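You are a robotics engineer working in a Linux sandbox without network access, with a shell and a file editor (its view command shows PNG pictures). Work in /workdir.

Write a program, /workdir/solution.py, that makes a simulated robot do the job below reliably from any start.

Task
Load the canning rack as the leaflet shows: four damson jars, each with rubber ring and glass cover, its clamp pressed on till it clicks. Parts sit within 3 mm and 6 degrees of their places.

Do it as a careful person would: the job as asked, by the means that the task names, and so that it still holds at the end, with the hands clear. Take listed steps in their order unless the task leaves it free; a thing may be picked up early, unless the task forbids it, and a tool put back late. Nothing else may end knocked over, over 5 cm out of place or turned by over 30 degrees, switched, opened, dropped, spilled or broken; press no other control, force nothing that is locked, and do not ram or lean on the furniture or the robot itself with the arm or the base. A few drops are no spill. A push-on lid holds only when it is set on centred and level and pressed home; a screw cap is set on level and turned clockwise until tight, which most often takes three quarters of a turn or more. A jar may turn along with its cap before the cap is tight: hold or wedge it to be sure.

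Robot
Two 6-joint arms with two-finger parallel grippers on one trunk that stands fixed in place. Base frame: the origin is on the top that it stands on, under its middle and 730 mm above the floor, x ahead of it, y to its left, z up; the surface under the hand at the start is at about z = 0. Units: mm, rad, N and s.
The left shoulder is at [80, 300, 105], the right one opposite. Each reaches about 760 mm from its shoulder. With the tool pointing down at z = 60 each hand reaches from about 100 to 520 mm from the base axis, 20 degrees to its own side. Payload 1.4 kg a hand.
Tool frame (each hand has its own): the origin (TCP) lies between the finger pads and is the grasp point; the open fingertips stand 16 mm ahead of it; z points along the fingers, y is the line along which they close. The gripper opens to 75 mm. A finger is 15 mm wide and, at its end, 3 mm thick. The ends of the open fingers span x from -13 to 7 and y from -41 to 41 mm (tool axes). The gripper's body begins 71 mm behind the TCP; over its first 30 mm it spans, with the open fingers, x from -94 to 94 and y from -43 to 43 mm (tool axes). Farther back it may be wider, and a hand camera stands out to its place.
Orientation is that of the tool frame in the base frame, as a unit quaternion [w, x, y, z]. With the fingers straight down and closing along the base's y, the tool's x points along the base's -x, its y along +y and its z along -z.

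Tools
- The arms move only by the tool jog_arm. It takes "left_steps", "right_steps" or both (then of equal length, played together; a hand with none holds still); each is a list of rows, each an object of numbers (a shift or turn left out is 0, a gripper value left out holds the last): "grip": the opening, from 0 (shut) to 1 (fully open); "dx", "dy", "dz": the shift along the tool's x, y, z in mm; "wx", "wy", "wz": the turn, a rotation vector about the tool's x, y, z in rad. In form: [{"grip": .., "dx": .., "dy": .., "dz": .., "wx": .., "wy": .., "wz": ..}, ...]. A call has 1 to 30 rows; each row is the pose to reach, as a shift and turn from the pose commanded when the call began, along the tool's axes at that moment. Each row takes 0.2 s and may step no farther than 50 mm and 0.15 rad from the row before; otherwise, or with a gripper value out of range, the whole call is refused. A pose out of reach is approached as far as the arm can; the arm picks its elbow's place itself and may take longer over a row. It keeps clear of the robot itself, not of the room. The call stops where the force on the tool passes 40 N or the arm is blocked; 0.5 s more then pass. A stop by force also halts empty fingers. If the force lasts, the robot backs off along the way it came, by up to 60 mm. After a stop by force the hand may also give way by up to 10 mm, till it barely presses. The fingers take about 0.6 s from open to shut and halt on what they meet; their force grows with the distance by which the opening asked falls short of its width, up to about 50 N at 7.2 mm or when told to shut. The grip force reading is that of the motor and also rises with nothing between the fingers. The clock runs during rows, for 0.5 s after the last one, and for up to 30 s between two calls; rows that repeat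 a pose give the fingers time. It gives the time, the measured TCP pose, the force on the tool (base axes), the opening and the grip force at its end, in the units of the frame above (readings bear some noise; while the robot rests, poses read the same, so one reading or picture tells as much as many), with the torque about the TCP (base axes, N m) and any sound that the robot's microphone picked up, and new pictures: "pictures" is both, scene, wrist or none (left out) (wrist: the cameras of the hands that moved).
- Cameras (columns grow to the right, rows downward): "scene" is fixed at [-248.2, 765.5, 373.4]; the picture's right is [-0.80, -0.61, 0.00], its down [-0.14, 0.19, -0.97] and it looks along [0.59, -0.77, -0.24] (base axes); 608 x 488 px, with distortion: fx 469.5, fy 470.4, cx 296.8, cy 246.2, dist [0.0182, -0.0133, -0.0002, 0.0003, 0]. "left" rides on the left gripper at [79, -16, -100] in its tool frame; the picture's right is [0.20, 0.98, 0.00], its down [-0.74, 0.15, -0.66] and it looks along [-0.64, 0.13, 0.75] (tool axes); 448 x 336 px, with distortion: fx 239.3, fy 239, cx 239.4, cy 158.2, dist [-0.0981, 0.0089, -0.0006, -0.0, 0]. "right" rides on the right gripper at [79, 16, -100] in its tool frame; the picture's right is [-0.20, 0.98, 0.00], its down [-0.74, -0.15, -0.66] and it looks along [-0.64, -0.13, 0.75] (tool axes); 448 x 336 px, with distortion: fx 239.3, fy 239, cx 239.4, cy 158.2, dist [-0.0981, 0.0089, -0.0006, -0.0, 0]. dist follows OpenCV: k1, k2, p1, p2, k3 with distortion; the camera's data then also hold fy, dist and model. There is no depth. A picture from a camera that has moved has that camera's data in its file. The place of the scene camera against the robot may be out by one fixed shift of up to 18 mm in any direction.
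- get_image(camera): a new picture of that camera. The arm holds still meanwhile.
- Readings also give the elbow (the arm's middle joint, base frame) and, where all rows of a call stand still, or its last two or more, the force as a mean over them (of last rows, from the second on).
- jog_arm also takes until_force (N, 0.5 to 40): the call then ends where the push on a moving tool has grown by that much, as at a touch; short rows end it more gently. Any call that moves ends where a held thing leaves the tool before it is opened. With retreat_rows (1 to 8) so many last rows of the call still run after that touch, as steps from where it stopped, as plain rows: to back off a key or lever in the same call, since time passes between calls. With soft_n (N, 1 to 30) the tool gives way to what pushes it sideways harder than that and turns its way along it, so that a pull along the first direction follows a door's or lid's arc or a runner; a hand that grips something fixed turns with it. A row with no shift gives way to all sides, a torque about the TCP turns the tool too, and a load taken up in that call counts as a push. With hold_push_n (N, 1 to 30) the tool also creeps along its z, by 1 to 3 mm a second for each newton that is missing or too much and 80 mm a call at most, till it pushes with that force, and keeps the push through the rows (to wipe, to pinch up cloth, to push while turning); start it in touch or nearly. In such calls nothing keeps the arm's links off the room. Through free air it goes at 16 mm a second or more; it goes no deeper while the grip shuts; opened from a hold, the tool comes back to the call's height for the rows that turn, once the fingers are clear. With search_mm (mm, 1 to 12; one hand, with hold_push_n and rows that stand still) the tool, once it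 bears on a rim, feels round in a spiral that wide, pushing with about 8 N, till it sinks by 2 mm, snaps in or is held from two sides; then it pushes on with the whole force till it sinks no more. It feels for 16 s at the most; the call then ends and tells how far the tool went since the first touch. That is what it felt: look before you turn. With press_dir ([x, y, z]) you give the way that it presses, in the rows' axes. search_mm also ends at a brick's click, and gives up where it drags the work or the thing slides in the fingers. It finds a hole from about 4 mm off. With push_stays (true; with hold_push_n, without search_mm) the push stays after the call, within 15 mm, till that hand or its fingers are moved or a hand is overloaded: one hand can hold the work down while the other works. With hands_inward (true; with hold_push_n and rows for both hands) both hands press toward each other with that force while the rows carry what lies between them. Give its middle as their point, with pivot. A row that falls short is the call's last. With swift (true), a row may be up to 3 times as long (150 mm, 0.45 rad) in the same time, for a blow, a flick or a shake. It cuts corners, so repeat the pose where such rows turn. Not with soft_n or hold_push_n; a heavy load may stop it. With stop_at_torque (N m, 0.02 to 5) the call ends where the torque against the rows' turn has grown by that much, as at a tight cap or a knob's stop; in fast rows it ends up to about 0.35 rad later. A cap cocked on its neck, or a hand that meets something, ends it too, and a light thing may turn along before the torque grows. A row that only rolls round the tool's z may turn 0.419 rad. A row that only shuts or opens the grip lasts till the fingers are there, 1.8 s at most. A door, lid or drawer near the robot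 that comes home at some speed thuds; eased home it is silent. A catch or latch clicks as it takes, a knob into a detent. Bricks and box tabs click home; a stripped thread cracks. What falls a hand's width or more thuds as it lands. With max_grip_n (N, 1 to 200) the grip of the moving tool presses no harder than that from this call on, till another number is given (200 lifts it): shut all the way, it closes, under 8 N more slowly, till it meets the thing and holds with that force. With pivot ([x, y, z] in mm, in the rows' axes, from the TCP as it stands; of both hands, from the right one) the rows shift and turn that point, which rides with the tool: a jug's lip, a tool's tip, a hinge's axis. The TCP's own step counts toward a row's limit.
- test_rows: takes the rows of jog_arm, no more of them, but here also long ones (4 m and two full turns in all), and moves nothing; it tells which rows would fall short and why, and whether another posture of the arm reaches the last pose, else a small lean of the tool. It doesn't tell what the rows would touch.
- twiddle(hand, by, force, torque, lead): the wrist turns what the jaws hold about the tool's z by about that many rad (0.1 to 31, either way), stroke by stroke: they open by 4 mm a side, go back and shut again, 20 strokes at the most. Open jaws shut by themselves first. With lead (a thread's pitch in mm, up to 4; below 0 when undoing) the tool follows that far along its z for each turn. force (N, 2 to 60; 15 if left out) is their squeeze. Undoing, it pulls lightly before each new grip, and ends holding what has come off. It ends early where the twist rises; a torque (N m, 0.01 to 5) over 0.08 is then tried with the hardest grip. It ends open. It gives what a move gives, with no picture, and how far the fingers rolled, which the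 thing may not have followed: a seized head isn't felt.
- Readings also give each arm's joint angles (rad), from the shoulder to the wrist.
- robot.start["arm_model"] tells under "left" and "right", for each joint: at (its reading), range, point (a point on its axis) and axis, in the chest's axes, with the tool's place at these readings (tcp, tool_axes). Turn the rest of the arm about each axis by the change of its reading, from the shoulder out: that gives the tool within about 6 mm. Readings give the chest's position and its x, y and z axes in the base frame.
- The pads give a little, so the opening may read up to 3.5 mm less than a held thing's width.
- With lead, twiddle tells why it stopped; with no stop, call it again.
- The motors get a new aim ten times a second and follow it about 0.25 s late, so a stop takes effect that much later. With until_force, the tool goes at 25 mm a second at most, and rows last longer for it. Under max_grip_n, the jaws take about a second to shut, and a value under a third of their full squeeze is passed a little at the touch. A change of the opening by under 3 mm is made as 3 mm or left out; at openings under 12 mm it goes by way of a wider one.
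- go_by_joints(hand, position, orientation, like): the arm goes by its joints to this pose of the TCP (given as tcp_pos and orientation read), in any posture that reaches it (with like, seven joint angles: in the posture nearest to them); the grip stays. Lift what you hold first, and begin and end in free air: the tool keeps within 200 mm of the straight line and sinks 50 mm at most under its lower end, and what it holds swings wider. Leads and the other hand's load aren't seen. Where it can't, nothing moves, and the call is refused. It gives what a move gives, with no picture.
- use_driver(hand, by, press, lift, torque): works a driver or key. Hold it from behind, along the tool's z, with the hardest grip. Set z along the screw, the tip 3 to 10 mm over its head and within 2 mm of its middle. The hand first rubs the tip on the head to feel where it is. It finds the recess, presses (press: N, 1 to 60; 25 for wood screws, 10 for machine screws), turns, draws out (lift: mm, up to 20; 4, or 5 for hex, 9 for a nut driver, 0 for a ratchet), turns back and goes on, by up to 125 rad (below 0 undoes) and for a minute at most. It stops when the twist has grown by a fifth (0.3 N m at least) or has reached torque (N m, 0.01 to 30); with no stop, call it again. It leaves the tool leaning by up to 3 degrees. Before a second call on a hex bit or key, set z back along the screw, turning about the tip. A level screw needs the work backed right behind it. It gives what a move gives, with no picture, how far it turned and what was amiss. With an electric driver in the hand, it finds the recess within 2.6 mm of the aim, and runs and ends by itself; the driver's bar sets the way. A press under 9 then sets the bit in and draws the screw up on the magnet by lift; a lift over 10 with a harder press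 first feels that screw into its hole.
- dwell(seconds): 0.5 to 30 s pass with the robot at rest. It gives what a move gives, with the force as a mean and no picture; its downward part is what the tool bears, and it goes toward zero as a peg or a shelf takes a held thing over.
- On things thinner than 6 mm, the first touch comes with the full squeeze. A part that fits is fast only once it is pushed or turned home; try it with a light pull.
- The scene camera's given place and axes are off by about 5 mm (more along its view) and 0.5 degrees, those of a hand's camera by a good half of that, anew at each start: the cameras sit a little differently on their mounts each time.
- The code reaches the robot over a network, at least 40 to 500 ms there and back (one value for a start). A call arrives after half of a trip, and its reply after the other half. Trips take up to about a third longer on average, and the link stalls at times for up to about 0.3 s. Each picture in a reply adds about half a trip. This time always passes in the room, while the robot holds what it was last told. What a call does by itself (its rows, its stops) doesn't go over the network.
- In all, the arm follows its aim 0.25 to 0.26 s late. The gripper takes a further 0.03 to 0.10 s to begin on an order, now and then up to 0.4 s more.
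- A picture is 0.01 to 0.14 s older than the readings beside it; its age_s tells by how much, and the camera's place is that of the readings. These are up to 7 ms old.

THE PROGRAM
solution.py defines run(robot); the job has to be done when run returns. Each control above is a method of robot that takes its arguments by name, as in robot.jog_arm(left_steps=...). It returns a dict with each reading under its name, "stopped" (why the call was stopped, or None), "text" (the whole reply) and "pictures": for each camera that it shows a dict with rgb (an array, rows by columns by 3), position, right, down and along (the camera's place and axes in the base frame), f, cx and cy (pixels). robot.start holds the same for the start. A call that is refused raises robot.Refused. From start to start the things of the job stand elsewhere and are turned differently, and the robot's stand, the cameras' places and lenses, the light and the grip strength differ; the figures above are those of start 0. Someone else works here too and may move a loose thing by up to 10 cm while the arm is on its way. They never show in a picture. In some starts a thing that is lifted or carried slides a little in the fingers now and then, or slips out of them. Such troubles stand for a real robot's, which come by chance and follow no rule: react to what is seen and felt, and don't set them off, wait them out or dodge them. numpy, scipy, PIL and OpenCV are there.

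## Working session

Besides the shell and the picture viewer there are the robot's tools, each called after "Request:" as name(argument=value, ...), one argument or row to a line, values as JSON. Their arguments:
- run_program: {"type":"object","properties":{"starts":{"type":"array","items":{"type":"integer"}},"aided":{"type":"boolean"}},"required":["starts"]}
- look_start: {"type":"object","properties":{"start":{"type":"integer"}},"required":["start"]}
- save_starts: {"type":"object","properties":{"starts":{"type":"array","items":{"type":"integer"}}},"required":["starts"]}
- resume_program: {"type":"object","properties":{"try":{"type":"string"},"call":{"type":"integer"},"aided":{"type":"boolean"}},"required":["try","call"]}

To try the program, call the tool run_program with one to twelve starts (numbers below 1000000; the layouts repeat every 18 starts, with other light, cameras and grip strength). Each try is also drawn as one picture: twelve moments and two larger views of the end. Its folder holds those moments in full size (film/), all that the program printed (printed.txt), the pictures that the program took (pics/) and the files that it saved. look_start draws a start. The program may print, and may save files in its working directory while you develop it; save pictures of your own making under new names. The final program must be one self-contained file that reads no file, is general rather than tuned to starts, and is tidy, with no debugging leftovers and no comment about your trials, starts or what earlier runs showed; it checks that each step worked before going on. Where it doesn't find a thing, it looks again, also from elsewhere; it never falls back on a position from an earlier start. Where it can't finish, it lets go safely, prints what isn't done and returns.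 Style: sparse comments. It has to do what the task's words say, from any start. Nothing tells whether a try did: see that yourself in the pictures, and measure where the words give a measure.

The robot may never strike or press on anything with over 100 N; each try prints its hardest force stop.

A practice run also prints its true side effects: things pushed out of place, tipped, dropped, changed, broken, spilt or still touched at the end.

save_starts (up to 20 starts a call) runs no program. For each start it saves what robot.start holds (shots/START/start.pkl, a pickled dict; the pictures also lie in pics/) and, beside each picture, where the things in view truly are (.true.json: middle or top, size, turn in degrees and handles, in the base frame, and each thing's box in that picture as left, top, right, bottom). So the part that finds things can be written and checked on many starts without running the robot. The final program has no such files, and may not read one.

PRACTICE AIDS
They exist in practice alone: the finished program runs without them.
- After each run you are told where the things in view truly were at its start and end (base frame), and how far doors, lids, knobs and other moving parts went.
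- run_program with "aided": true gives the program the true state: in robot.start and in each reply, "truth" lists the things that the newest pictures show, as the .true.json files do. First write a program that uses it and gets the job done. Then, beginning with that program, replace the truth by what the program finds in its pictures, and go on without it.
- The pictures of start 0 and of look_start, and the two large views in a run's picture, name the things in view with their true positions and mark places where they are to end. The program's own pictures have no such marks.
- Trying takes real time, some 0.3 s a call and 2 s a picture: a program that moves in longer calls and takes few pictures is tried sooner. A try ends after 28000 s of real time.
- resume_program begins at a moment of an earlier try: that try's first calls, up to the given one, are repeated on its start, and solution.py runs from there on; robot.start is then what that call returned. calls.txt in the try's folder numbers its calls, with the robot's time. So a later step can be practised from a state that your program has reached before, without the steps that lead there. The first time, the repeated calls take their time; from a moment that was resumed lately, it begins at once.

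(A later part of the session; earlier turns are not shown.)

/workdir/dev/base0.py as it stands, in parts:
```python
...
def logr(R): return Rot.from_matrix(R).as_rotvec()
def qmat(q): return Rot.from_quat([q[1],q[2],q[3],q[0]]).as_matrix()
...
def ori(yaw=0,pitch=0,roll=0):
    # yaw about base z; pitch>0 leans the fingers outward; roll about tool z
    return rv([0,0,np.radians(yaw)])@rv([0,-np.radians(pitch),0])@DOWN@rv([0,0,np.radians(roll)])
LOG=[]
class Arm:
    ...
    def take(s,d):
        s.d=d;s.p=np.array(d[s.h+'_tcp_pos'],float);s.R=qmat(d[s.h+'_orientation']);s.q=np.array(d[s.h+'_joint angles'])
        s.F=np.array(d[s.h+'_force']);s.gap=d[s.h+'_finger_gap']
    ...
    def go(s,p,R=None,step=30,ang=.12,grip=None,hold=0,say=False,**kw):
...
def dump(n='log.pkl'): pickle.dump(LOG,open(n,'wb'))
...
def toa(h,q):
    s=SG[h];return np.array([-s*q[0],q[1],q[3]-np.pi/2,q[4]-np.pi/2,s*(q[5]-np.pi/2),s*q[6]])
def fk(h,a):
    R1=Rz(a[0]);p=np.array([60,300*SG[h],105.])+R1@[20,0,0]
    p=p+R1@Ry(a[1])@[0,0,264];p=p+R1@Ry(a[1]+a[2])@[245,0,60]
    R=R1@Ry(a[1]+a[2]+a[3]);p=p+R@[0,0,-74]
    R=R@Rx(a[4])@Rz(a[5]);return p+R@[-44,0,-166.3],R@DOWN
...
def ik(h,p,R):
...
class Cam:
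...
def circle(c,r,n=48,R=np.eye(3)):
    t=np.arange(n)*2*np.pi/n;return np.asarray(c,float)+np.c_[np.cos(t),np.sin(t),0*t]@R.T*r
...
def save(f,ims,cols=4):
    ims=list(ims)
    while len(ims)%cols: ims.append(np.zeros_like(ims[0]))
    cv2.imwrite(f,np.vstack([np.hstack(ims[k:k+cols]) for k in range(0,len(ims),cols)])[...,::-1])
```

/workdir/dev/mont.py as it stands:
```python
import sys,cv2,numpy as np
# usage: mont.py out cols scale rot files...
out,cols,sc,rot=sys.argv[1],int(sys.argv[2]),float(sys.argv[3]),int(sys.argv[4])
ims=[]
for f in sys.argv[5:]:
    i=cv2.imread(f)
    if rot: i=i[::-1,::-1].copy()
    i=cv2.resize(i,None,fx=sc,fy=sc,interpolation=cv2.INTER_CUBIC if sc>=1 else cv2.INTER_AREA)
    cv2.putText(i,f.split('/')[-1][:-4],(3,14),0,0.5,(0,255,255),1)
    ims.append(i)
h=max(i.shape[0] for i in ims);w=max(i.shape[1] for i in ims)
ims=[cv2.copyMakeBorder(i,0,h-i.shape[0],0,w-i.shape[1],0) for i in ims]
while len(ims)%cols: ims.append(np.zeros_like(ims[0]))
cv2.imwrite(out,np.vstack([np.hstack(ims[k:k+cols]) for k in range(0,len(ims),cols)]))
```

```bash
cd /workdir; P=runs/006_start1/pics; python3 dev/mont.py v/a.png 2 1.5 1 $(ls $P/*right.png | sed -n '2,5p'); python3 - <<'EOF'
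import sys;sys.path.insert(0,'dev')
from base0 import *
L=[e for e in pickle.load(open('runs/006_start1/log.pkl','rb')) if e['d']['pictures']]
ims=[]
for e in L[4:]:
    c=Cam(e['d']['pictures'][e['h']]);ims.append(cv2.resize(c.rgb[::-1,::-1][150:,60:400],None,fx=1.8,fy=1.8,interpolation=cv2.INTER_CUBIC))
save('v/b.png',ims,3)
EOF
```

```text
(no output)
```

View /workdir/v/a.png

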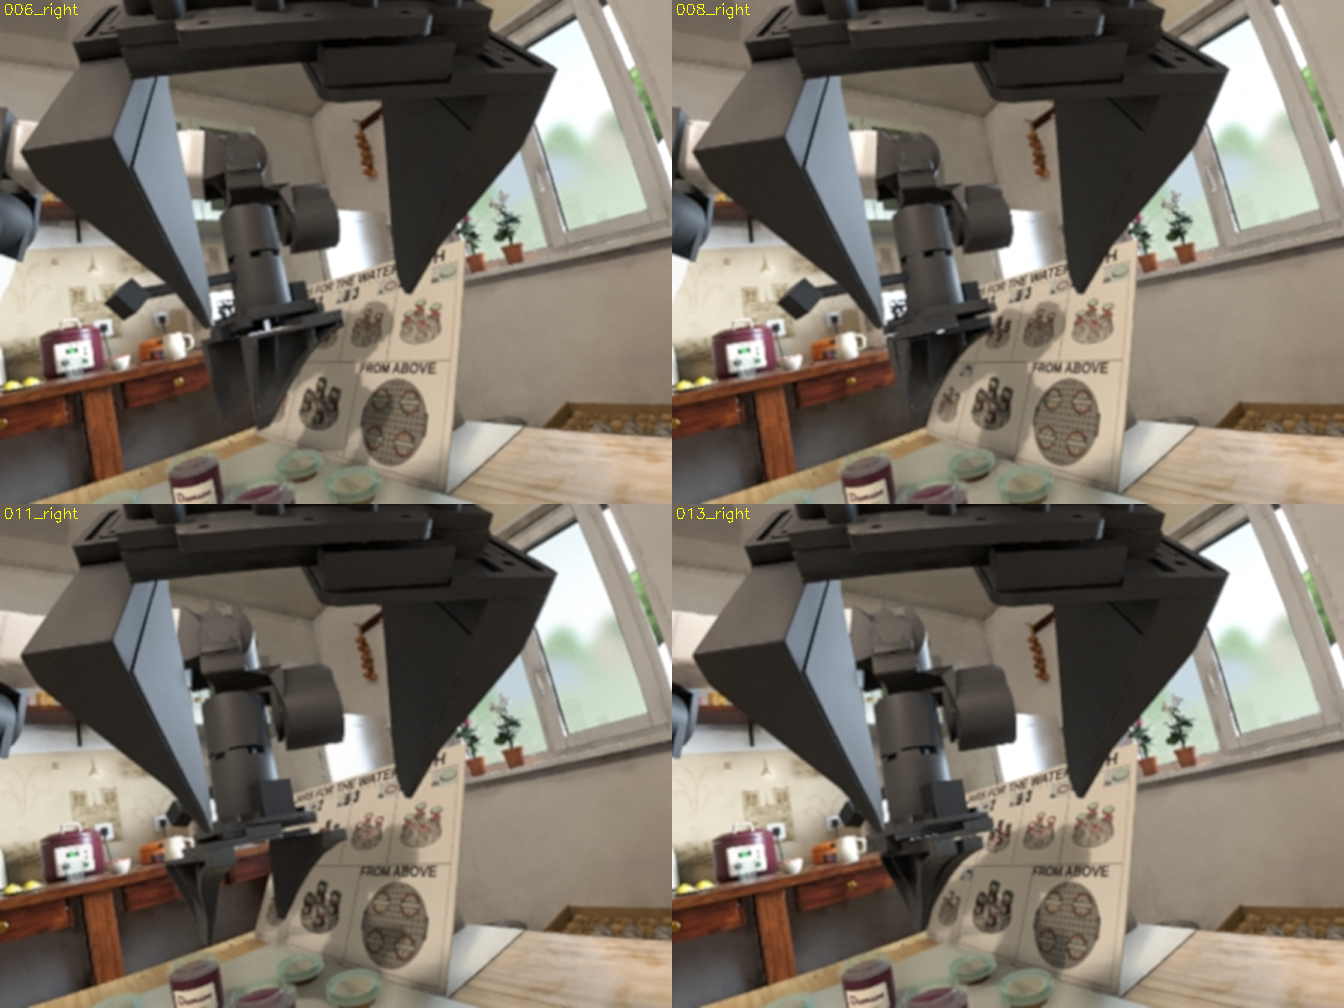

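View /workdir/v/b.png

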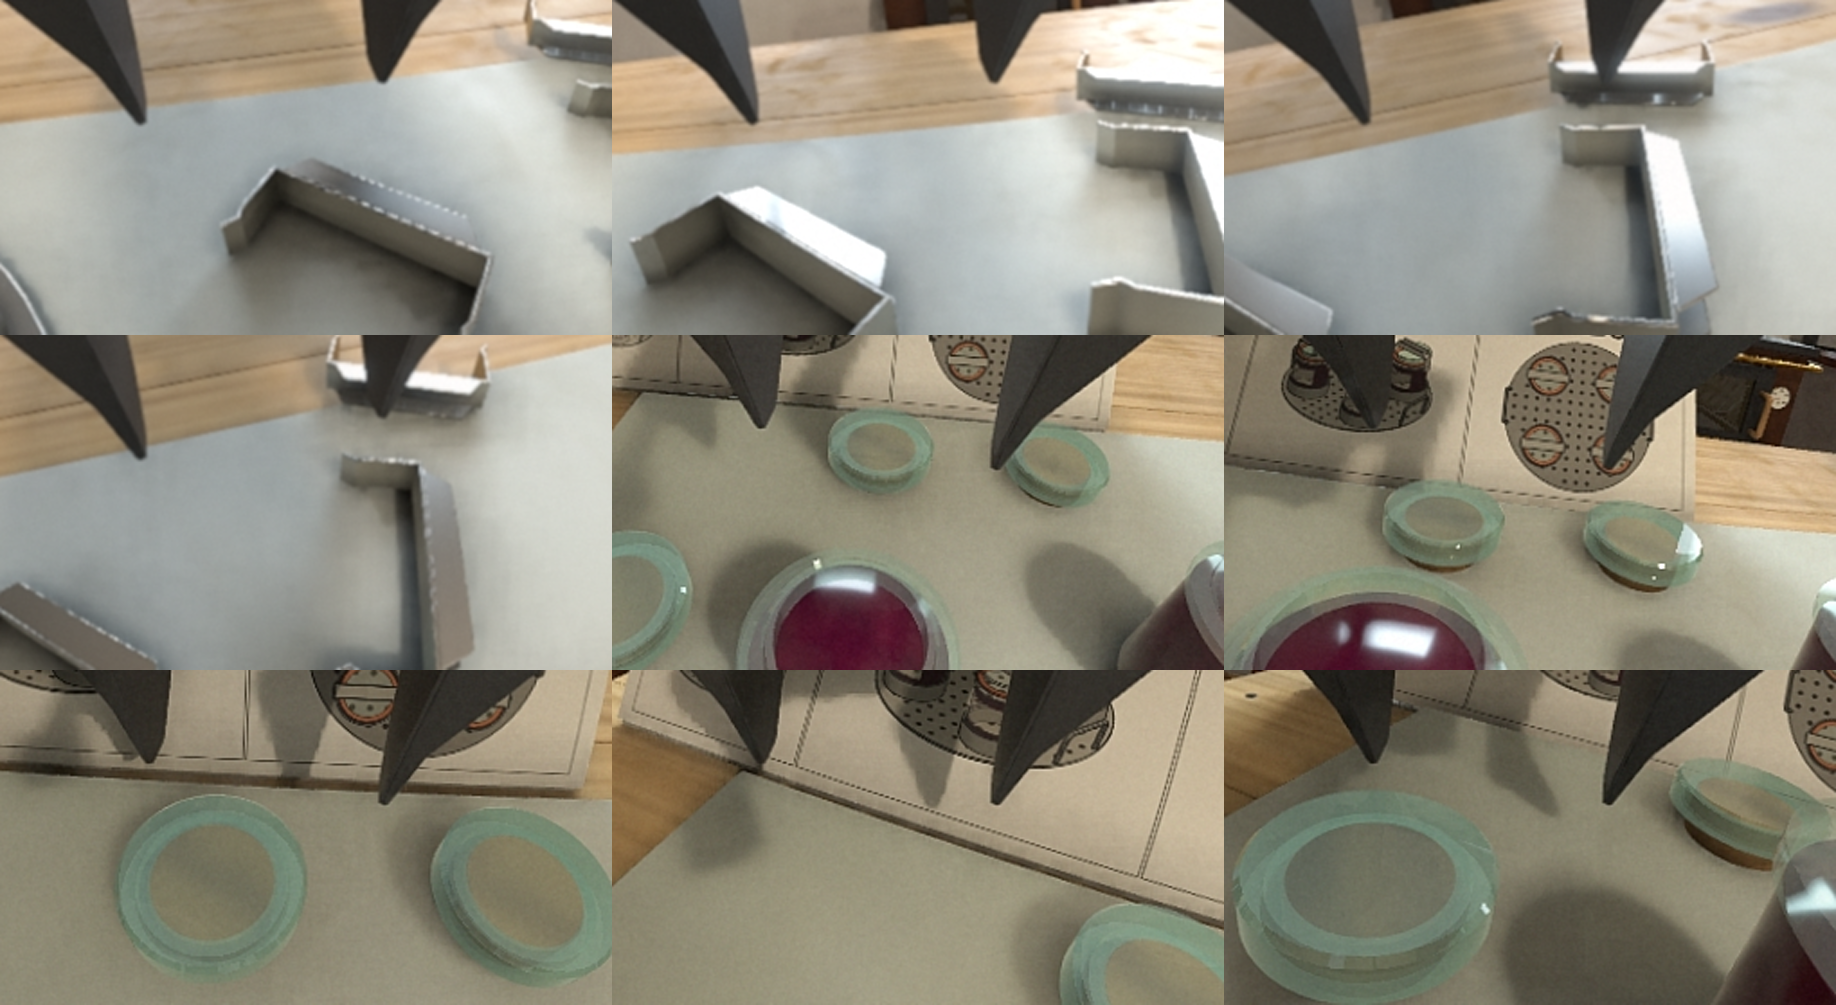

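```bash
cd /workdir
cat > dev/e4.py <<'EOF'
def run(robot):
    h='right';A=Arm(robot,h)
    p=np.array([350,-300,170.]);R=ori(0,20);q=Rot.from_matrix(R).as_quat()
    d=robot.go_by_joints(hand=h,position=p.tolist(),orientation=[q[3],q[0],q[1],q[2]]);A.take(d);A.cp=p;A.cR=R
    print(d['time_s'],A.p-p,np.degrees(toa(h,A.q)-ik(h,p,R)).round(2))
    a0=ik(h,p,R)
    def st(da,n=1,hold=0):
        a=a0+np.radians(da);pp,RR=fk(h,a);A.go(pp,RR,step=50/n,hold=hold)
        print(np.round(da,1),'q-a0',np.degrees(toa(h,A.q)-a0).round(2),'lag',np.degrees(a-toa(h,A.q)).round(2),'F',A.F)
    s=np.array([1,1,-1,1,1,1.])
    for k in (5,5.2,5.4,5.6,6,6,5,4,3.5,3,2.5,2,-5,-5.2,-5.4,-5.4,0,5): st(s*k,hold=3 if k==6 else 0)
    s=np.array([1,1,1,-1,-1,1.])
    for k in (-4,4,-4): st(s*k)
    for k in (4,-4): st(s*k,8)
    for p,R in (([330,-100,150],ori(35,10)),([560,-200,150],ori(15,30)),([230,-400,130],ori(-20,0))):
        a0=ik(h,np.array(p,float),R);s=np.array([1,1,-1,1,1,1.])
        for k in (0,3,-3,3): st(s*k)
    A.go([470,-430,60],ori(-15,0));print(A.p-A.cp)
    d=A.go([470,-430,5],until_force=5);print(d['text'][:400])
    A.cp=A.p.copy();A.cR=A.R.copy();a0=ik(h,A.p+[0,0,50],A.R)
    for k in (0,3,-3,3): st(s*k)
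    print(robot.test_rows(right_steps=[{'dz':5}])['text'])
    dump()
EOF
cat dev/base0.py dev/e4.py > solution.py
```

```text
(no output)
```

Request:
run_program(
  starts=[1],
)

```text
start 1: the program ran to its end; ended at 56 s after 43 calls; force stops 0; side effects: none; picture: runs/007_start1/film.png
truly, at the start (base frame, mm): damson jar middle [117.0, -19.0, 35.0], turned -143.0 degrees; rubber sealing ring middle [242.0, -240.0, 27.0], turned -90.0 degrees; damson jar middle [132.0, 151.0, 40.0], turned -158.0 degrees; rubber sealing ring middle [242.0, -335.0, 27.0], turned -90.0 degrees; glass jar cover middle [342.0, 345.0, 29.0], turned -90.0 degrees; damson jar middle [327.0, 118.0, 47.0], turned 1.0 degrees; rubber sealing ring middle [342.0, -240.0, 27.0], turned -90.0 degrees; glass jar cover middle [442.0, 245.0, 29.0], turned -90.0 degrees; damson jar middle [316.0, 252.0, 47.0], turned -25.0 degrees; rubber sealing ring middle [342.0, -335.0, 27.0], turned -90.0 degrees; glass jar cover middle [442.0, 145.0, 29.0], turned -90.0 degrees; spring clamp middle [171.0, -145.0, 19.0], turned 96.0 degrees; spring clamp middle [494.0, -350.0, 19.0], turned -119.0 degrees; spring clamp middle [421.0, -310.0, 19.0], turned -23.0 degrees; spring clamp middle [411.0, -218.0, 19.0], turned 53.0 degrees; canning leaflet middle [599.0, 290.0, 133.0], turned -90.0 degrees
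truly, at the end (base frame, mm): damson jar middle [117.0, -19.0, 35.0], turned -143.0 degrees; rubber sealing ring middle [242.0, -240.0, 27.0], turned -90.0 degrees; damson jar middle [132.0, 151.0, 40.0], turned -158.0 degrees; rubber sealing ring middle [242.0, -335.0, 27.0], turned -90.0 degrees; glass jar cover middle [342.0, 345.0, 29.0], turned -90.0 degrees; damson jar middle [327.0, 118.0, 47.0], turned 1.0 degrees; rubber sealing ring middle [342.0, -240.0, 27.0], turned -90.0 degrees; glass jar cover middle [442.0, 245.0, 29.0], turned -90.0 degrees; damson jar middle [316.0, 252.0, 47.0], turned -25.0 degrees; rubber sealing ring middle [342.0, -335.0, 27.0], turned -90.0 degrees; glass jar cover middle [442.0, 145.0, 29.0], turned -90.0 degrees; spring clamp middle [171.0, -145.0, 19.0], turned 96.0 degrees; spring clamp middle [494.0, -350.0, 19.0], turned -119.0 degrees; spring clamp middle [421.0, -310.0, 19.0], turned -23.0 degrees; spring clamp middle [411.0, -218.0, 19.0], turned 53.0 degrees; canning leaflet middle [599.0, 290.0, 133.0], turned -90.0 degrees
0.34 -1.15  0.94 -1.58 -1.18 -1.12] F [2.2 1.7 2.1]
[ 3.  3. -3.  3.  3.  3.] q-a0 [ 2.72  1.93 -1.61  1.5   1.85  1.84] lag [ 0.28  1.07 -1.39  1.5   1.15  1.16] F [-3.3 -2.  -2.2]
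[ 0.  0. -0.  0.  0.  0.] q-a0 [-0.07 -1.36  1.15  1.53 -0.32  0.68] lag [ 0.07  1.36 -1.15 -1.53  0.32 -0.68] F [-5.1 -1.4 -2.7]
[ 3.  3. -3.  3.  3.  3.] q-a0 [ 2.74  1.79 -1.95  1.99  1.98  1.99] lag [ 0.26  1.21 -1.05  1.01  1.02  1.01] F [-5. -1. -3.]
[-3. -3.  3. -3. -3. -3.] q-a0 [-2.87 -1.36  2.18 -1.39 -2.15 -1.79] lag [-0.13 -1.64  0.82 -1.61 -0.85 -1.21] F [5.3 0.2 2.3]
[ 3.  3. -3.  3.  3.  3.] q-a0 [ 2.74  1.79 -1.83  1.59  1.98  1.88] lag [ 0.26  1.21 -1.17  1.41  1.02  1.12] F [-4.9 -1.1 -3. ]
[ 0.  0. -0.  0.  0.  0.] q-a0 [ 0.66  1.2  -1.39 -1.16  0.68 -2.09] lag [-0.66 -1.2   1.39  1.16 -0.68  2.09] F [ 0.8 -1.6  0.9]
[ 3.  3. -3.  3.  3.  3.] q-a0 [ 2.78  2.46 -2.19  2.16  2.11  1.92] lag [ 0.22  0.54 -0.81  0.84  0.89  1.08] F [-2.1  1.6 -2.7]
[-3. -3.  3. -3. -3. -3.] q-a0 [-2.55 -2.01  2.11 -1.56 -1.9  -1.86] lag [-0.45 -0.99  0.89 -1.44 -1.1  -1.14] F [ 1.1 -1.   1. ]
[ 3.  3. -3.  3.  3.  3.] q-a0 [ 2.55  2.29 -1.79  1.53  1.82  1.75] lag [ 0.45  0.71 -1.21  1.47  1.18  1.25] F [-1.6 -0.2 -0.7]
[ 2.1 -1.3  4. ]
right t 51.5 cmd [ 470. -430.    5.] err [-1.4 -1.4 24.4] [-0.446 -0.751 -0.061] F [-3.9  1.9 -0.4] gap 74.9 q [-0.305  0.848  0.     1.     1.279  1.573 -0.044] stopped in row 2 (right hand): the force on the tool changed by as much as was asked; the commanded pose now lies on the row's line, as far along as the tool got
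time_s: 51.5
left_tcp_pos: [397.4, 293.4, 117.6]
left_orientation: [-0.003, -0.002, 1.0, -0.007]
left_force: [-0.3, 0.9, 0.3]
left_wrist_torque: [-0.04, 0.01, 0.0]
left_finger_gap: 74.9
left_finger_force: 0.0
left_joint angles: [0.01, 0.433, 0.0, 1.326, 1.388, 1.557, 0.014]
left_elbow: [191.0, 299.0, 345.1]
right_tcp_pos: [468.6, -431.4, 29.4]
right_orientation: [0.007, 0.131, 0.991, -0.003]
right
[ 0.  0. -0.  0.  0.  0.] q-a0 [ 0.08  0.21 -1.9  -0.76  0.02  0.08] lag [-0.08 -0.21  1.9   0.76 -0.02 -0.08] F [-5.6  1.8 -1.6]
[ 3.  3. -3.  3.  3.  3.] q-a0 [ 1.51  1.19 -2.08  1.76  0.88  0.77] lag [ 1.49  1.81 -0.92  1.24  2.12  2.23] F [-5.5  1.3 -2.7]
[-3. -3.  3. -3. -3. -3.] q-a0 [-4.1  -1.96  2.22 -1.96 -3.31 -3.36] lag [ 1.1  -1.04  0.78 -1.04  0.31  0.36] F [ 3.6 -2.4  0.3]
[ 3.  3. -3.  3.  3.  3.] q-a0 [ 1.4   1.13 -1.62  1.13  0.47  0.25] lag [ 1.6   1.87 -1.38  1.87  2.53  2.75] F [-5.2  1.8 -1.6]
every row is in reach
```

```bash
cd /workdir; cat runs/007_start1/printed.txt | head -32
```

```text
1.1 [-6.3  2.6  5.3] [ 0.17  0.33 -1.67  2.97  0.39 -0.57]
[ 5.  5. -5.  5.  5.  5.] q-a0 [ 4.53  4.06 -3.56  3.37  3.83  3.78] lag [ 0.47  0.94 -1.44  1.63  1.17  1.22] F [-2.8 -0.1 -2.4]
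[ 5.2  5.2 -5.2  5.2  5.2  5.2] q-a0 [ 4.58  4.4  -4.08  4.23  4.69  4.58] lag [ 0.62  0.8  -1.12  0.97  0.51  0.62] F [-1.8 -0.4 -2.6]
[ 5.4  5.4 -5.4  5.4  5.4  5.4] q-a0 [ 4.93  4.74 -4.48  4.63  4.92  4.7 ] lag [ 0.47  0.66 -0.92  0.77  0.48  0.7 ] F [-2.7 -0.9 -1.8]
[ 5.6  5.6 -5.6  5.6  5.6  5.6] q-a0 [ 5.39  4.92 -4.65  4.75  4.97  4.81] lag [ 0.21  0.68 -0.95  0.85  0.63  0.79] F [-2.7  0.2 -1.6]
[ 6.  6. -6.  6.  6.  6.] q-a0 [ 5.61  5.43 -5.05  5.15  5.37  5.61] lag [ 0.39  0.57 -0.95  0.85  0.63  0.39] F [-1.4 -0.5 -2.3]
[ 6.  6. -6.  6.  6.  6.] q-a0 [ 5.67  5.43 -5.17  5.15  5.37  5.61] lag [ 0.33  0.57 -0.83  0.85  0.63  0.39] F [-2.8 -0.6 -2.2]
[ 5.  5. -5.  5.  5.  5.] q-a0 [ 5.21  5.32 -5.05  5.03  5.2   5.5 ] lag [-0.21 -0.32  0.05 -0.03 -0.2  -0.5 ] F [ 0.8 -0.5  0.5]
[ 4.  4. -4.  4.  4.  4.] q-a0 [ 4.3   5.14 -4.88  4.92  4.69  4.98] lag [-0.3  -1.14  0.88 -0.92 -0.69 -0.98] F [2.4 0.5 0.5]
[ 3.5  3.5 -3.5  3.5  3.5  3.5] q-a0 [ 3.5   4.4  -4.36  4.63  4.4   4.3 ] lag [ 0.   -0.9   0.86 -1.13 -0.9  -0.8 ] F [2.4 0.7 1.5]
[ 3.  3. -3.  3.  3.  3.] q-a0 [ 3.21  4.23 -3.96  4.23  3.88  3.9 ] lag [-0.21 -1.23  0.96 -1.23 -0.88 -0.9 ] F [ 2.8 -0.2  2.6]
[ 2.5  2.5 -2.5  2.5  2.5  2.5] q-a0 [ 2.81  3.54 -3.39  3.43  3.08  3.32] lag [-0.31 -1.04  0.89 -0.93 -0.58 -0.82] F [2.4 0.6 1.8]
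[ 2.  2. -2.  2.  2.  2.] q-a0 [ 2.12  3.02 -2.64  2.97  2.8   2.92] lag [-0.12 -1.02  0.64 -0.97 -0.8  -0.92] F [3.5 0.9 2.6]
[-5. -5.  5. -5. -5. -5.] q-a0 [-4.7  -4.19  4.23 -3.33 -3.68 -3.61] lag [-0.3  -0.81  0.77 -1.67 -1.32 -1.39] F [ 2.2 -0.8  1.1]
[-5.2 -5.2  5.2 -5.2 -5.2 -5.2] q-a0 [-4.93 -4.48  4.63 -4.48 -4.48 -4.18] lag [-0.27 -0.72  0.57 -0.72 -0.72 -1.02] F [1.2 0.9 1.2]
[-5.4 -5.4  5.4 -5.4 -5.4 -5.4] q-a0 [-5.21 -4.48  4.63 -4.48 -4.48 -4.7 ] lag [-0.19 -0.92  0.77 -0.92 -0.92 -0.7 ] F [2.1 0.8 1.2]
[-5.4 -5.4  5.4 -5.4 -5.4 -5.4] q-a0 [-5.21 -4.48  4.63 -4.48 -4.48 -4.81] lag [-0.19 -0.92  0.77 -0.92 -0.92 -0.59] F [ 1.9 -0.2  0.7]
[ 0.  0. -0.  0.  0.  0.] q-a0 [-0.17 -1.16  1.65 -1.56 -1.1  -1.32] lag [ 0.17  1.16 -1.65  1.56  1.1   1.32] F [-2.8  0.3 -2.8]
[ 5.  5. -5.  5.  5.  5.] q-a0 [ 4.7   3.94 -3.68  3.43  3.83  3.5 ] lag [ 0.3   1.06 -1.32  1.57  1.17  1.5 ] F [-1.2  0.  -1.2]
[-4. -4. -4.  4.  4. -4.] q-a0 [-3.38 -3.39 -3.16  3.72  4.   -2.69] lag [-0.62 -0.61 -0.84  0.28  0.   -1.31] F [-0.8 -0.2  0.2]
[ 4.  4.  4. -4. -4.  4.] q-a0 [ 3.61  3.02  3.03 -1.84 -2.48  2.58] lag [ 0.39  0.98  0.97 -2.16 -1.52  1.42] F [ 0.6 -0.2  1.1]
[-4. -4. -4.  4.  4. -4.] q-a0 [-3.5  -3.28 -3.05  2.05  2.39 -2.69] lag [-0.5  -0.72 -0.95  1.95  1.61 -1.31] F [-0.4  0.2 -1.7]
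[ 4.  4.  4. -4. -4.  4.] q-a0 [ 3.61  3.25  3.31 -2.93 -2.99  2.98] lag [ 0.39  0.75  0.69 -1.07 -1.01  1.02] F [-0.5 -0.2  1.5]
[-4. -4. -4.  4.  4. -4.] q-a0 [-3.78 -3.05 -3.05  3.03  3.2  -3.09] lag [-0.22 -0.95 -0.95  0.97  0.8  -0.91] F [ 0.6  0.9 -1.1]
[ 0.  0. -0.  0.  0.  0.] q-a0 [-0.54 -0.76  1.49 -1.71  0.47 -0.85] lag [ 0.54  0.76 -1.49  1.71 -0.47  0.85] F [-2.5 -1.5 -1.8]
[ 3.  3. -3.  3.  3.  3.] q-a0 [ 2.72  2.05 -2.01  1.79  1.96  1.96] lag [ 0.28  0.95 -0.99  1.21  1.04  1.04] F [-3.  -1.2 -1.9]
[-3. -3.  3. -3. -3. -3.] q-a0 [-2.66 -1.85  2.06 -1.42 -1.82 -1.88] lag [-0.34 -1.15  0.94 -1.58 -1.18 -1.12] F [2.2 1.7 2.1]
[ 3.  3. -3.  3.  3.  3.] q-a0 [ 2.72  1.93 -1.61  1.5   1.85  1.84] lag [ 0.28  1.07 -1.39  1.5   1.15  1.16] F [-3.3 -2.  -2.2]
[ 0.  0. -0.  0.  0.  0.] q-a0 [-0.07 -1.36  1.15  1.53 -0.32  0.68] lag [ 0.07  1.36 -1.15 -1.53  0.32 -0.68] F [-5.1 -1.4 -2.7]
[ 3.  3. -3.  3.  3.  3.] q-a0 [ 2.74  1.79 -1.95  1.99  1.98  1.99] lag [ 0.26  1.21 -1.05  1.01  1.02  1.01] F [-5. -1. -3.]
[-3. -3.  3. -3. -3. -3.] q-a0 [-2.87 -1.36  2.18 -1.39 -2.15 -1.79] lag [-0.13 -1.64  0.82 -1.61 -0.85 -1.21] F [5.3 0.2 2.3]
[ 3.  3. -3.  3.  3.  3.] q-a0 [ 2.74  1.79 -1.83  1.59  1.98  1.88] lag [ 0.26  1.21 -1.17  1.41  1.02  1.12] F [-4.9 -1.1 -3. ]
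```

```bash
cd /workdir; python3 - <<'EOF'
import sys;sys.path.insert(0,'dev')
from base0 import *
L=pickle.load(open('runs/007_start1/log.pkl','rb'))
for e in L[-7:]:
    d=e['d'];print(d['time_s'],e['cp'],np.array(d['right_tcp_pos'])-e['cp'],np.degrees(logr(qmat(d['right_orientation'])@e['cR'].T)),[l for l in d['text'].split('\n') if not l.startswith(('left','right_','chest','time'))])
print([k for k in d])
EOF
```

```text
46.0 [ 239.256 -385.854  133.646] [-1.456 -4.046 -3.446] [-1.463 -0.28  -1.671] ["right joints allow a turn about the tool's z of: [2.443, -1.92]"]
48.6 [ 470. -430.   60.] [ 2.1 -1.3  4. ] [ 0.26  -1.536  0.182] ["right joints allow a turn about the tool's z of: [2.094, -2.094]"]
51.5 [ 470. -430.    5.] [-1.4 -1.4 24.4] [-0.446 -0.751 -0.061] ["right joints allow a turn about the tool's z of: [2.094, -2.094]", "stopped in row 2 (right hand): the force on the tool changed by as much as was asked; the commanded pose now lies on the row's line, as far along as the tool got"]
52.6 [ 468.6 -431.4   79.4] [ 9.3 -2.   5.1] [-0.657 -2.341  0.118] ["right joints allow a turn about the tool's z of: [2.094, -2.094]"]
53.7 [ 472.908 -402.694   71.055] [ -1.008 -15.906   8.745] [-2.626 -1.555 -3.761] ['right hand out of reach, approached as far as the arm can: row 2 (row 2: joint 4 at its end (1 is at the shoulder); short by 15.0 mm and 0.07 rad)', "right joints allow a turn about the tool's z of: [2.094, -1.92]"]
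55.0 [ 462.103 -459.789   88.143] [-5.403 -7.611 -3.443] [ 0.19   1.225 -1.496] ["right joints allow a turn about the tool's z of: [2.094, -2.094]"]
56.2 [ 472.908 -402.694   71.055] [ -1.008 -17.706   7.345] [-3.09  -1.502 -4.336] ["right joints allow a turn about the tool's z of: [2.094, -1.92]"]
['stopped', 'text', 'time_s', 'left_tcp_pos', 'left_orientation', 'left_force', 'left_wrist_torque', 'left_finger_gap', 'left_finger_force', 'left_joint angles', 'left_elbow', 'right_tcp_pos', 'right_orientation', 'right_force', 'right_wrist_torque', 'right_finger_gap', 'right_finger_force', 'right_joint angles', 'right_elbow', "right joints allow a turn about the tool's z of", 'chest position', 'chest axes', 'pictures']
```

```bash
cd /workdir; ls -la --time-style=full-iso runs/005_start*/log.pkl runs/005_start*/solution.py; python3 - <<'EOF'
import sys;sys.path.insert(0,'dev')
from base0 import *
L=pickle.load(open('runs/007_start1/log.pkl','rb'))
def jac(h,a):
    p,R=fk(h,a);J=[]
    for j in range(6):
        b=a.copy();b[j]+=1e-5;p2,R2=fk(h,b);J.append(np.r_[(p2-p)/1e3,logr(R2@R.T)]/1e-5)
    return np.array(J).T
T=[];G=[]
for e in L[:-5]:
    d=e['d'];a=toa('right',d['right_joint angles']);T.append(jac('right',a).T@np.r_[d['right_force'],d['right_wrist_torque']]);G.append(ik('right',e['cp'],e['cR'])-a)
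T=np.array(T);G=np.array(G)
for j in range(6):
    k=np.polyfit(G[:,j],T[:,j],1);print(j,k,np.std(T[:,j]-np.polyval(k,G[:,j])),np.abs(T[:,j]).mean())
print(ik('right',L[-3]['cp'],L[-3]['cR']),L[-3]['d']['right_joint angles'])
EOF
```

```text
-rw-r--r-- 1 agent agent 14629555 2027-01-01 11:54:42.749040027 +0000 runs/005_start0/log.pkl
-rw-r--r-- 1 agent agent     6024 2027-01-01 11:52:32.480792387 +0000 runs/005_start0/solution.py
-rw-r--r-- 1 agent agent 14629397 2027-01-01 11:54:52.749040449 +0000 runs/005_start1/log.pkl
-rw-r--r-- 1 agent agent     6024 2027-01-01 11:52:31.425886952 +0000 runs/005_start1/solution.py
-rw-r--r-- 1 agent agent 14629441 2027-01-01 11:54:53.093040464 +0000 runs/005_start19/log.pkl
-rw-r--r-- 1 agent agent     6024 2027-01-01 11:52:32.298682546 +0000 runs/005_start19/solution.py
-rw-r--r-- 1 agent agent 14629668 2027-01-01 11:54:59.457040732 +0000 runs/005_start2/log.pkl
-rw-r--r-- 1 agent agent     6024 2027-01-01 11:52:32.516869842 +0000 runs/005_start2/solution.py
0 [-1.104  0.038] 0.1633081426182611 0.1376859369612254
1 [21.64   0.146] 0.3080167282773264 0.3984434594119546
2 [-51.468  -0.005] 0.4417774993828505 0.9031550828305929
3 [20.197  0.093] 0.532000912810394 0.5955847315132333
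4 [-2.091  0.002] 0.09005024399142088 0.07830186755123136
5 [-0.92   0.005] 0.0285520178870516 0.028168440547805467
[-0.253  0.92  -0.857 -0.025  0.049  0.095] [-0.279, 0.888, 0.0, 0.73, 1.524, 1.559, -0.056]
```

```bash
cd /workdir; df -h . | tail -1; cat > dev/e5.py <<'EOF'
def run(robot):
    h='right';A=Arm(robot,h)
    p=np.array([430,-300,120.]);R=ori(0,20);q=Rot.from_matrix(R).as_quat()
    d=robot.go_by_joints(hand=h,position=p.tolist(),orientation=[q[3],q[0],q[1],q[2]]);A.take(d);A.cp=p;A.cR=R
    a0=ik(h,p,R)
    def st(da,n=1,hold=0):
        a=a0+np.radians(da);pp,RR=fk(h,a);A.go(pp,RR,step=50/n,hold=hold);LOG[-1]['a']=a
    s=np.array([1,1,-1,1,1,1.])
    st(s*3,hold=3)
    for k in range(25): st(s*(3+.08*k))
    for k in range(8): st(s*4.92)
    for k in range(25): st(s*(3-.08*k),hold=3)
    for j in (0,3,4):
        b=s*1.08
        for k in range(12): b=b.copy();b[j]-=.08;st(b)
        a0=a0+np.radians(b-s*1.08)
    dump()
EOF
cat dev/base0.py dev/e5.py > solution.py
```

```text
/dev/vda        252G  1.7G   80G   2% /
```

Request:
run_program(
  starts=[3],
  aided=true,
)

```text
start 3: the program ran to its end; ended at 124 s after 96 calls; force stops 0; side effects: none; picture: runs/008_start3/film.png
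truly, at the start (base frame, mm): damson jar middle [150.0, 50.0, 28.0], turned -86.0 degrees; rubber sealing ring middle [292.0, -90.0, 27.0], turned -90.0 degrees; glass jar cover middle [292.0, 495.0, 29.0], turned -90.0 degrees; damson jar middle [143.0, 382.0, 28.0], turned 94.0 degrees; rubber sealing ring middle [292.0, -185.0, 27.0], turned -90.0 degrees; glass jar cover middle [392.0, 495.0, 29.0], turned -90.0 degrees; damson jar middle [392.0, 295.0, 47.0], turned -81.0 degrees; rubber sealing ring middle [392.0, -90.0, 27.0], turned -90.0 degrees; glass jar cover middle [492.0, 395.0, 29.0], turned -90.0 degrees; damson jar middle [413.0, 410.0, 47.0], turned 86.0 degrees; rubber sealing ring middle [392.0, -185.0, 27.0], turned -90.0 degrees; glass jar cover middle [492.0, 295.0, 29.0], turned -90.0 degrees; spring clamp middle [205.0, -376.0, 17.0], turned 10.0 degrees; spring clamp middle [517.0, -250.0, 19.0], turned 117.0 degrees; spring clamp middle [570.0, -82.0, 17.0], turned 112.0 degrees; spring clamp middle [535.0, 42.0, 19.0], turned 146.0 degrees
truly, at the end (base frame, mm): damson jar middle [150.0, 50.0, 28.0], turned -86.0 degrees; rubber sealing ring middle [292.0, -90.0, 27.0], turned -90.0 degrees; glass jar cover middle [292.0, 495.0, 29.0], turned -90.0 degrees; damson jar middle [143.0, 382.0, 28.0], turned 94.0 degrees; rubber sealing ring middle [292.0, -185.0, 27.0], turned -90.0 degrees; glass jar cover middle [392.0, 495.0, 29.0], turned -90.0 degrees; damson jar middle [392.0, 295.0, 47.0], turned -81.0 degrees; rubber sealing ring middle [392.0, -90.0, 27.0], turned -90.0 degrees; glass jar cover middle [492.0, 395.0, 29.0], turned -90.0 degrees; damson jar middle [413.0, 410.0, 47.0], turned 86.0 degrees; rubber sealing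 ring middle [392.0, -185.0, 27.0], turned -90.0 degrees; glass jar cover middle [492.0, 295.0, 29.0], turned -90.0 degrees; spring clamp middle [205.0, -376.0, 17.0], turned 10.0 degrees; spring clamp middle [517.0, -250.0, 19.0], turned 117.0 degrees; spring clamp middle [570.0, -82.0, 17.0], turned 112.0 degrees; spring clamp middle [535.0, 42.0, 19.0], turned 146.0 degrees
```

```bash
cd /workdir; cat > dev/plot.py <<'EOF'
import numpy as np,cv2
def plot(f,series,W=700,H=220,cols=2):
    ims=[]
    for name,ys in series:
        im=np.full((H,W,3),255,np.uint8);lo=min(np.min(y) for y in ys);hi=max(np.max(y) for y in ys)+1e-9
        for y,c in zip(ys,[(255,0,0),(0,0,255),(0,150,0),(150,0,150)]):
            P=np.c_[np.linspace(5,W-5,len(y)),H-8-(np.array(y)-lo)/(hi-lo)*(H-25)].astype(np.int32);cv2.polylines(im,[P],False,c,1,cv2.LINE_AA)
            for p in P: cv2.circle(im,tuple(map(int,p)),2,c,-1)
        cv2.putText(im,f'{name} {lo:.2f}..{hi:.2f}',(5,13),0,.45,(0,0,0),1);ims.append(im)
    while len(ims)%cols: ims.append(ims[0]*0)
    cv2.imwrite(f,np.vstack([np.hstack(ims[k:k+cols]) for k in range(0,len(ims),cols)]))
EOF
python3 - <<'EOF'
import sys;sys.path.insert(0,'dev')
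from base0 import *
from plot import plot
L=pickle.load(open('runs/008_start3/log.pkl','rb'))
C=np.degrees([e['a'] for e in L]);Q=np.degrees([toa('right',e['d']['right_joint angles']) for e in L])
plot('v/a.png',[(f'j{j+1}',[C[:,j],Q[:,j]]) for j in range(6)])
EOF
```

```text
(no output)
```

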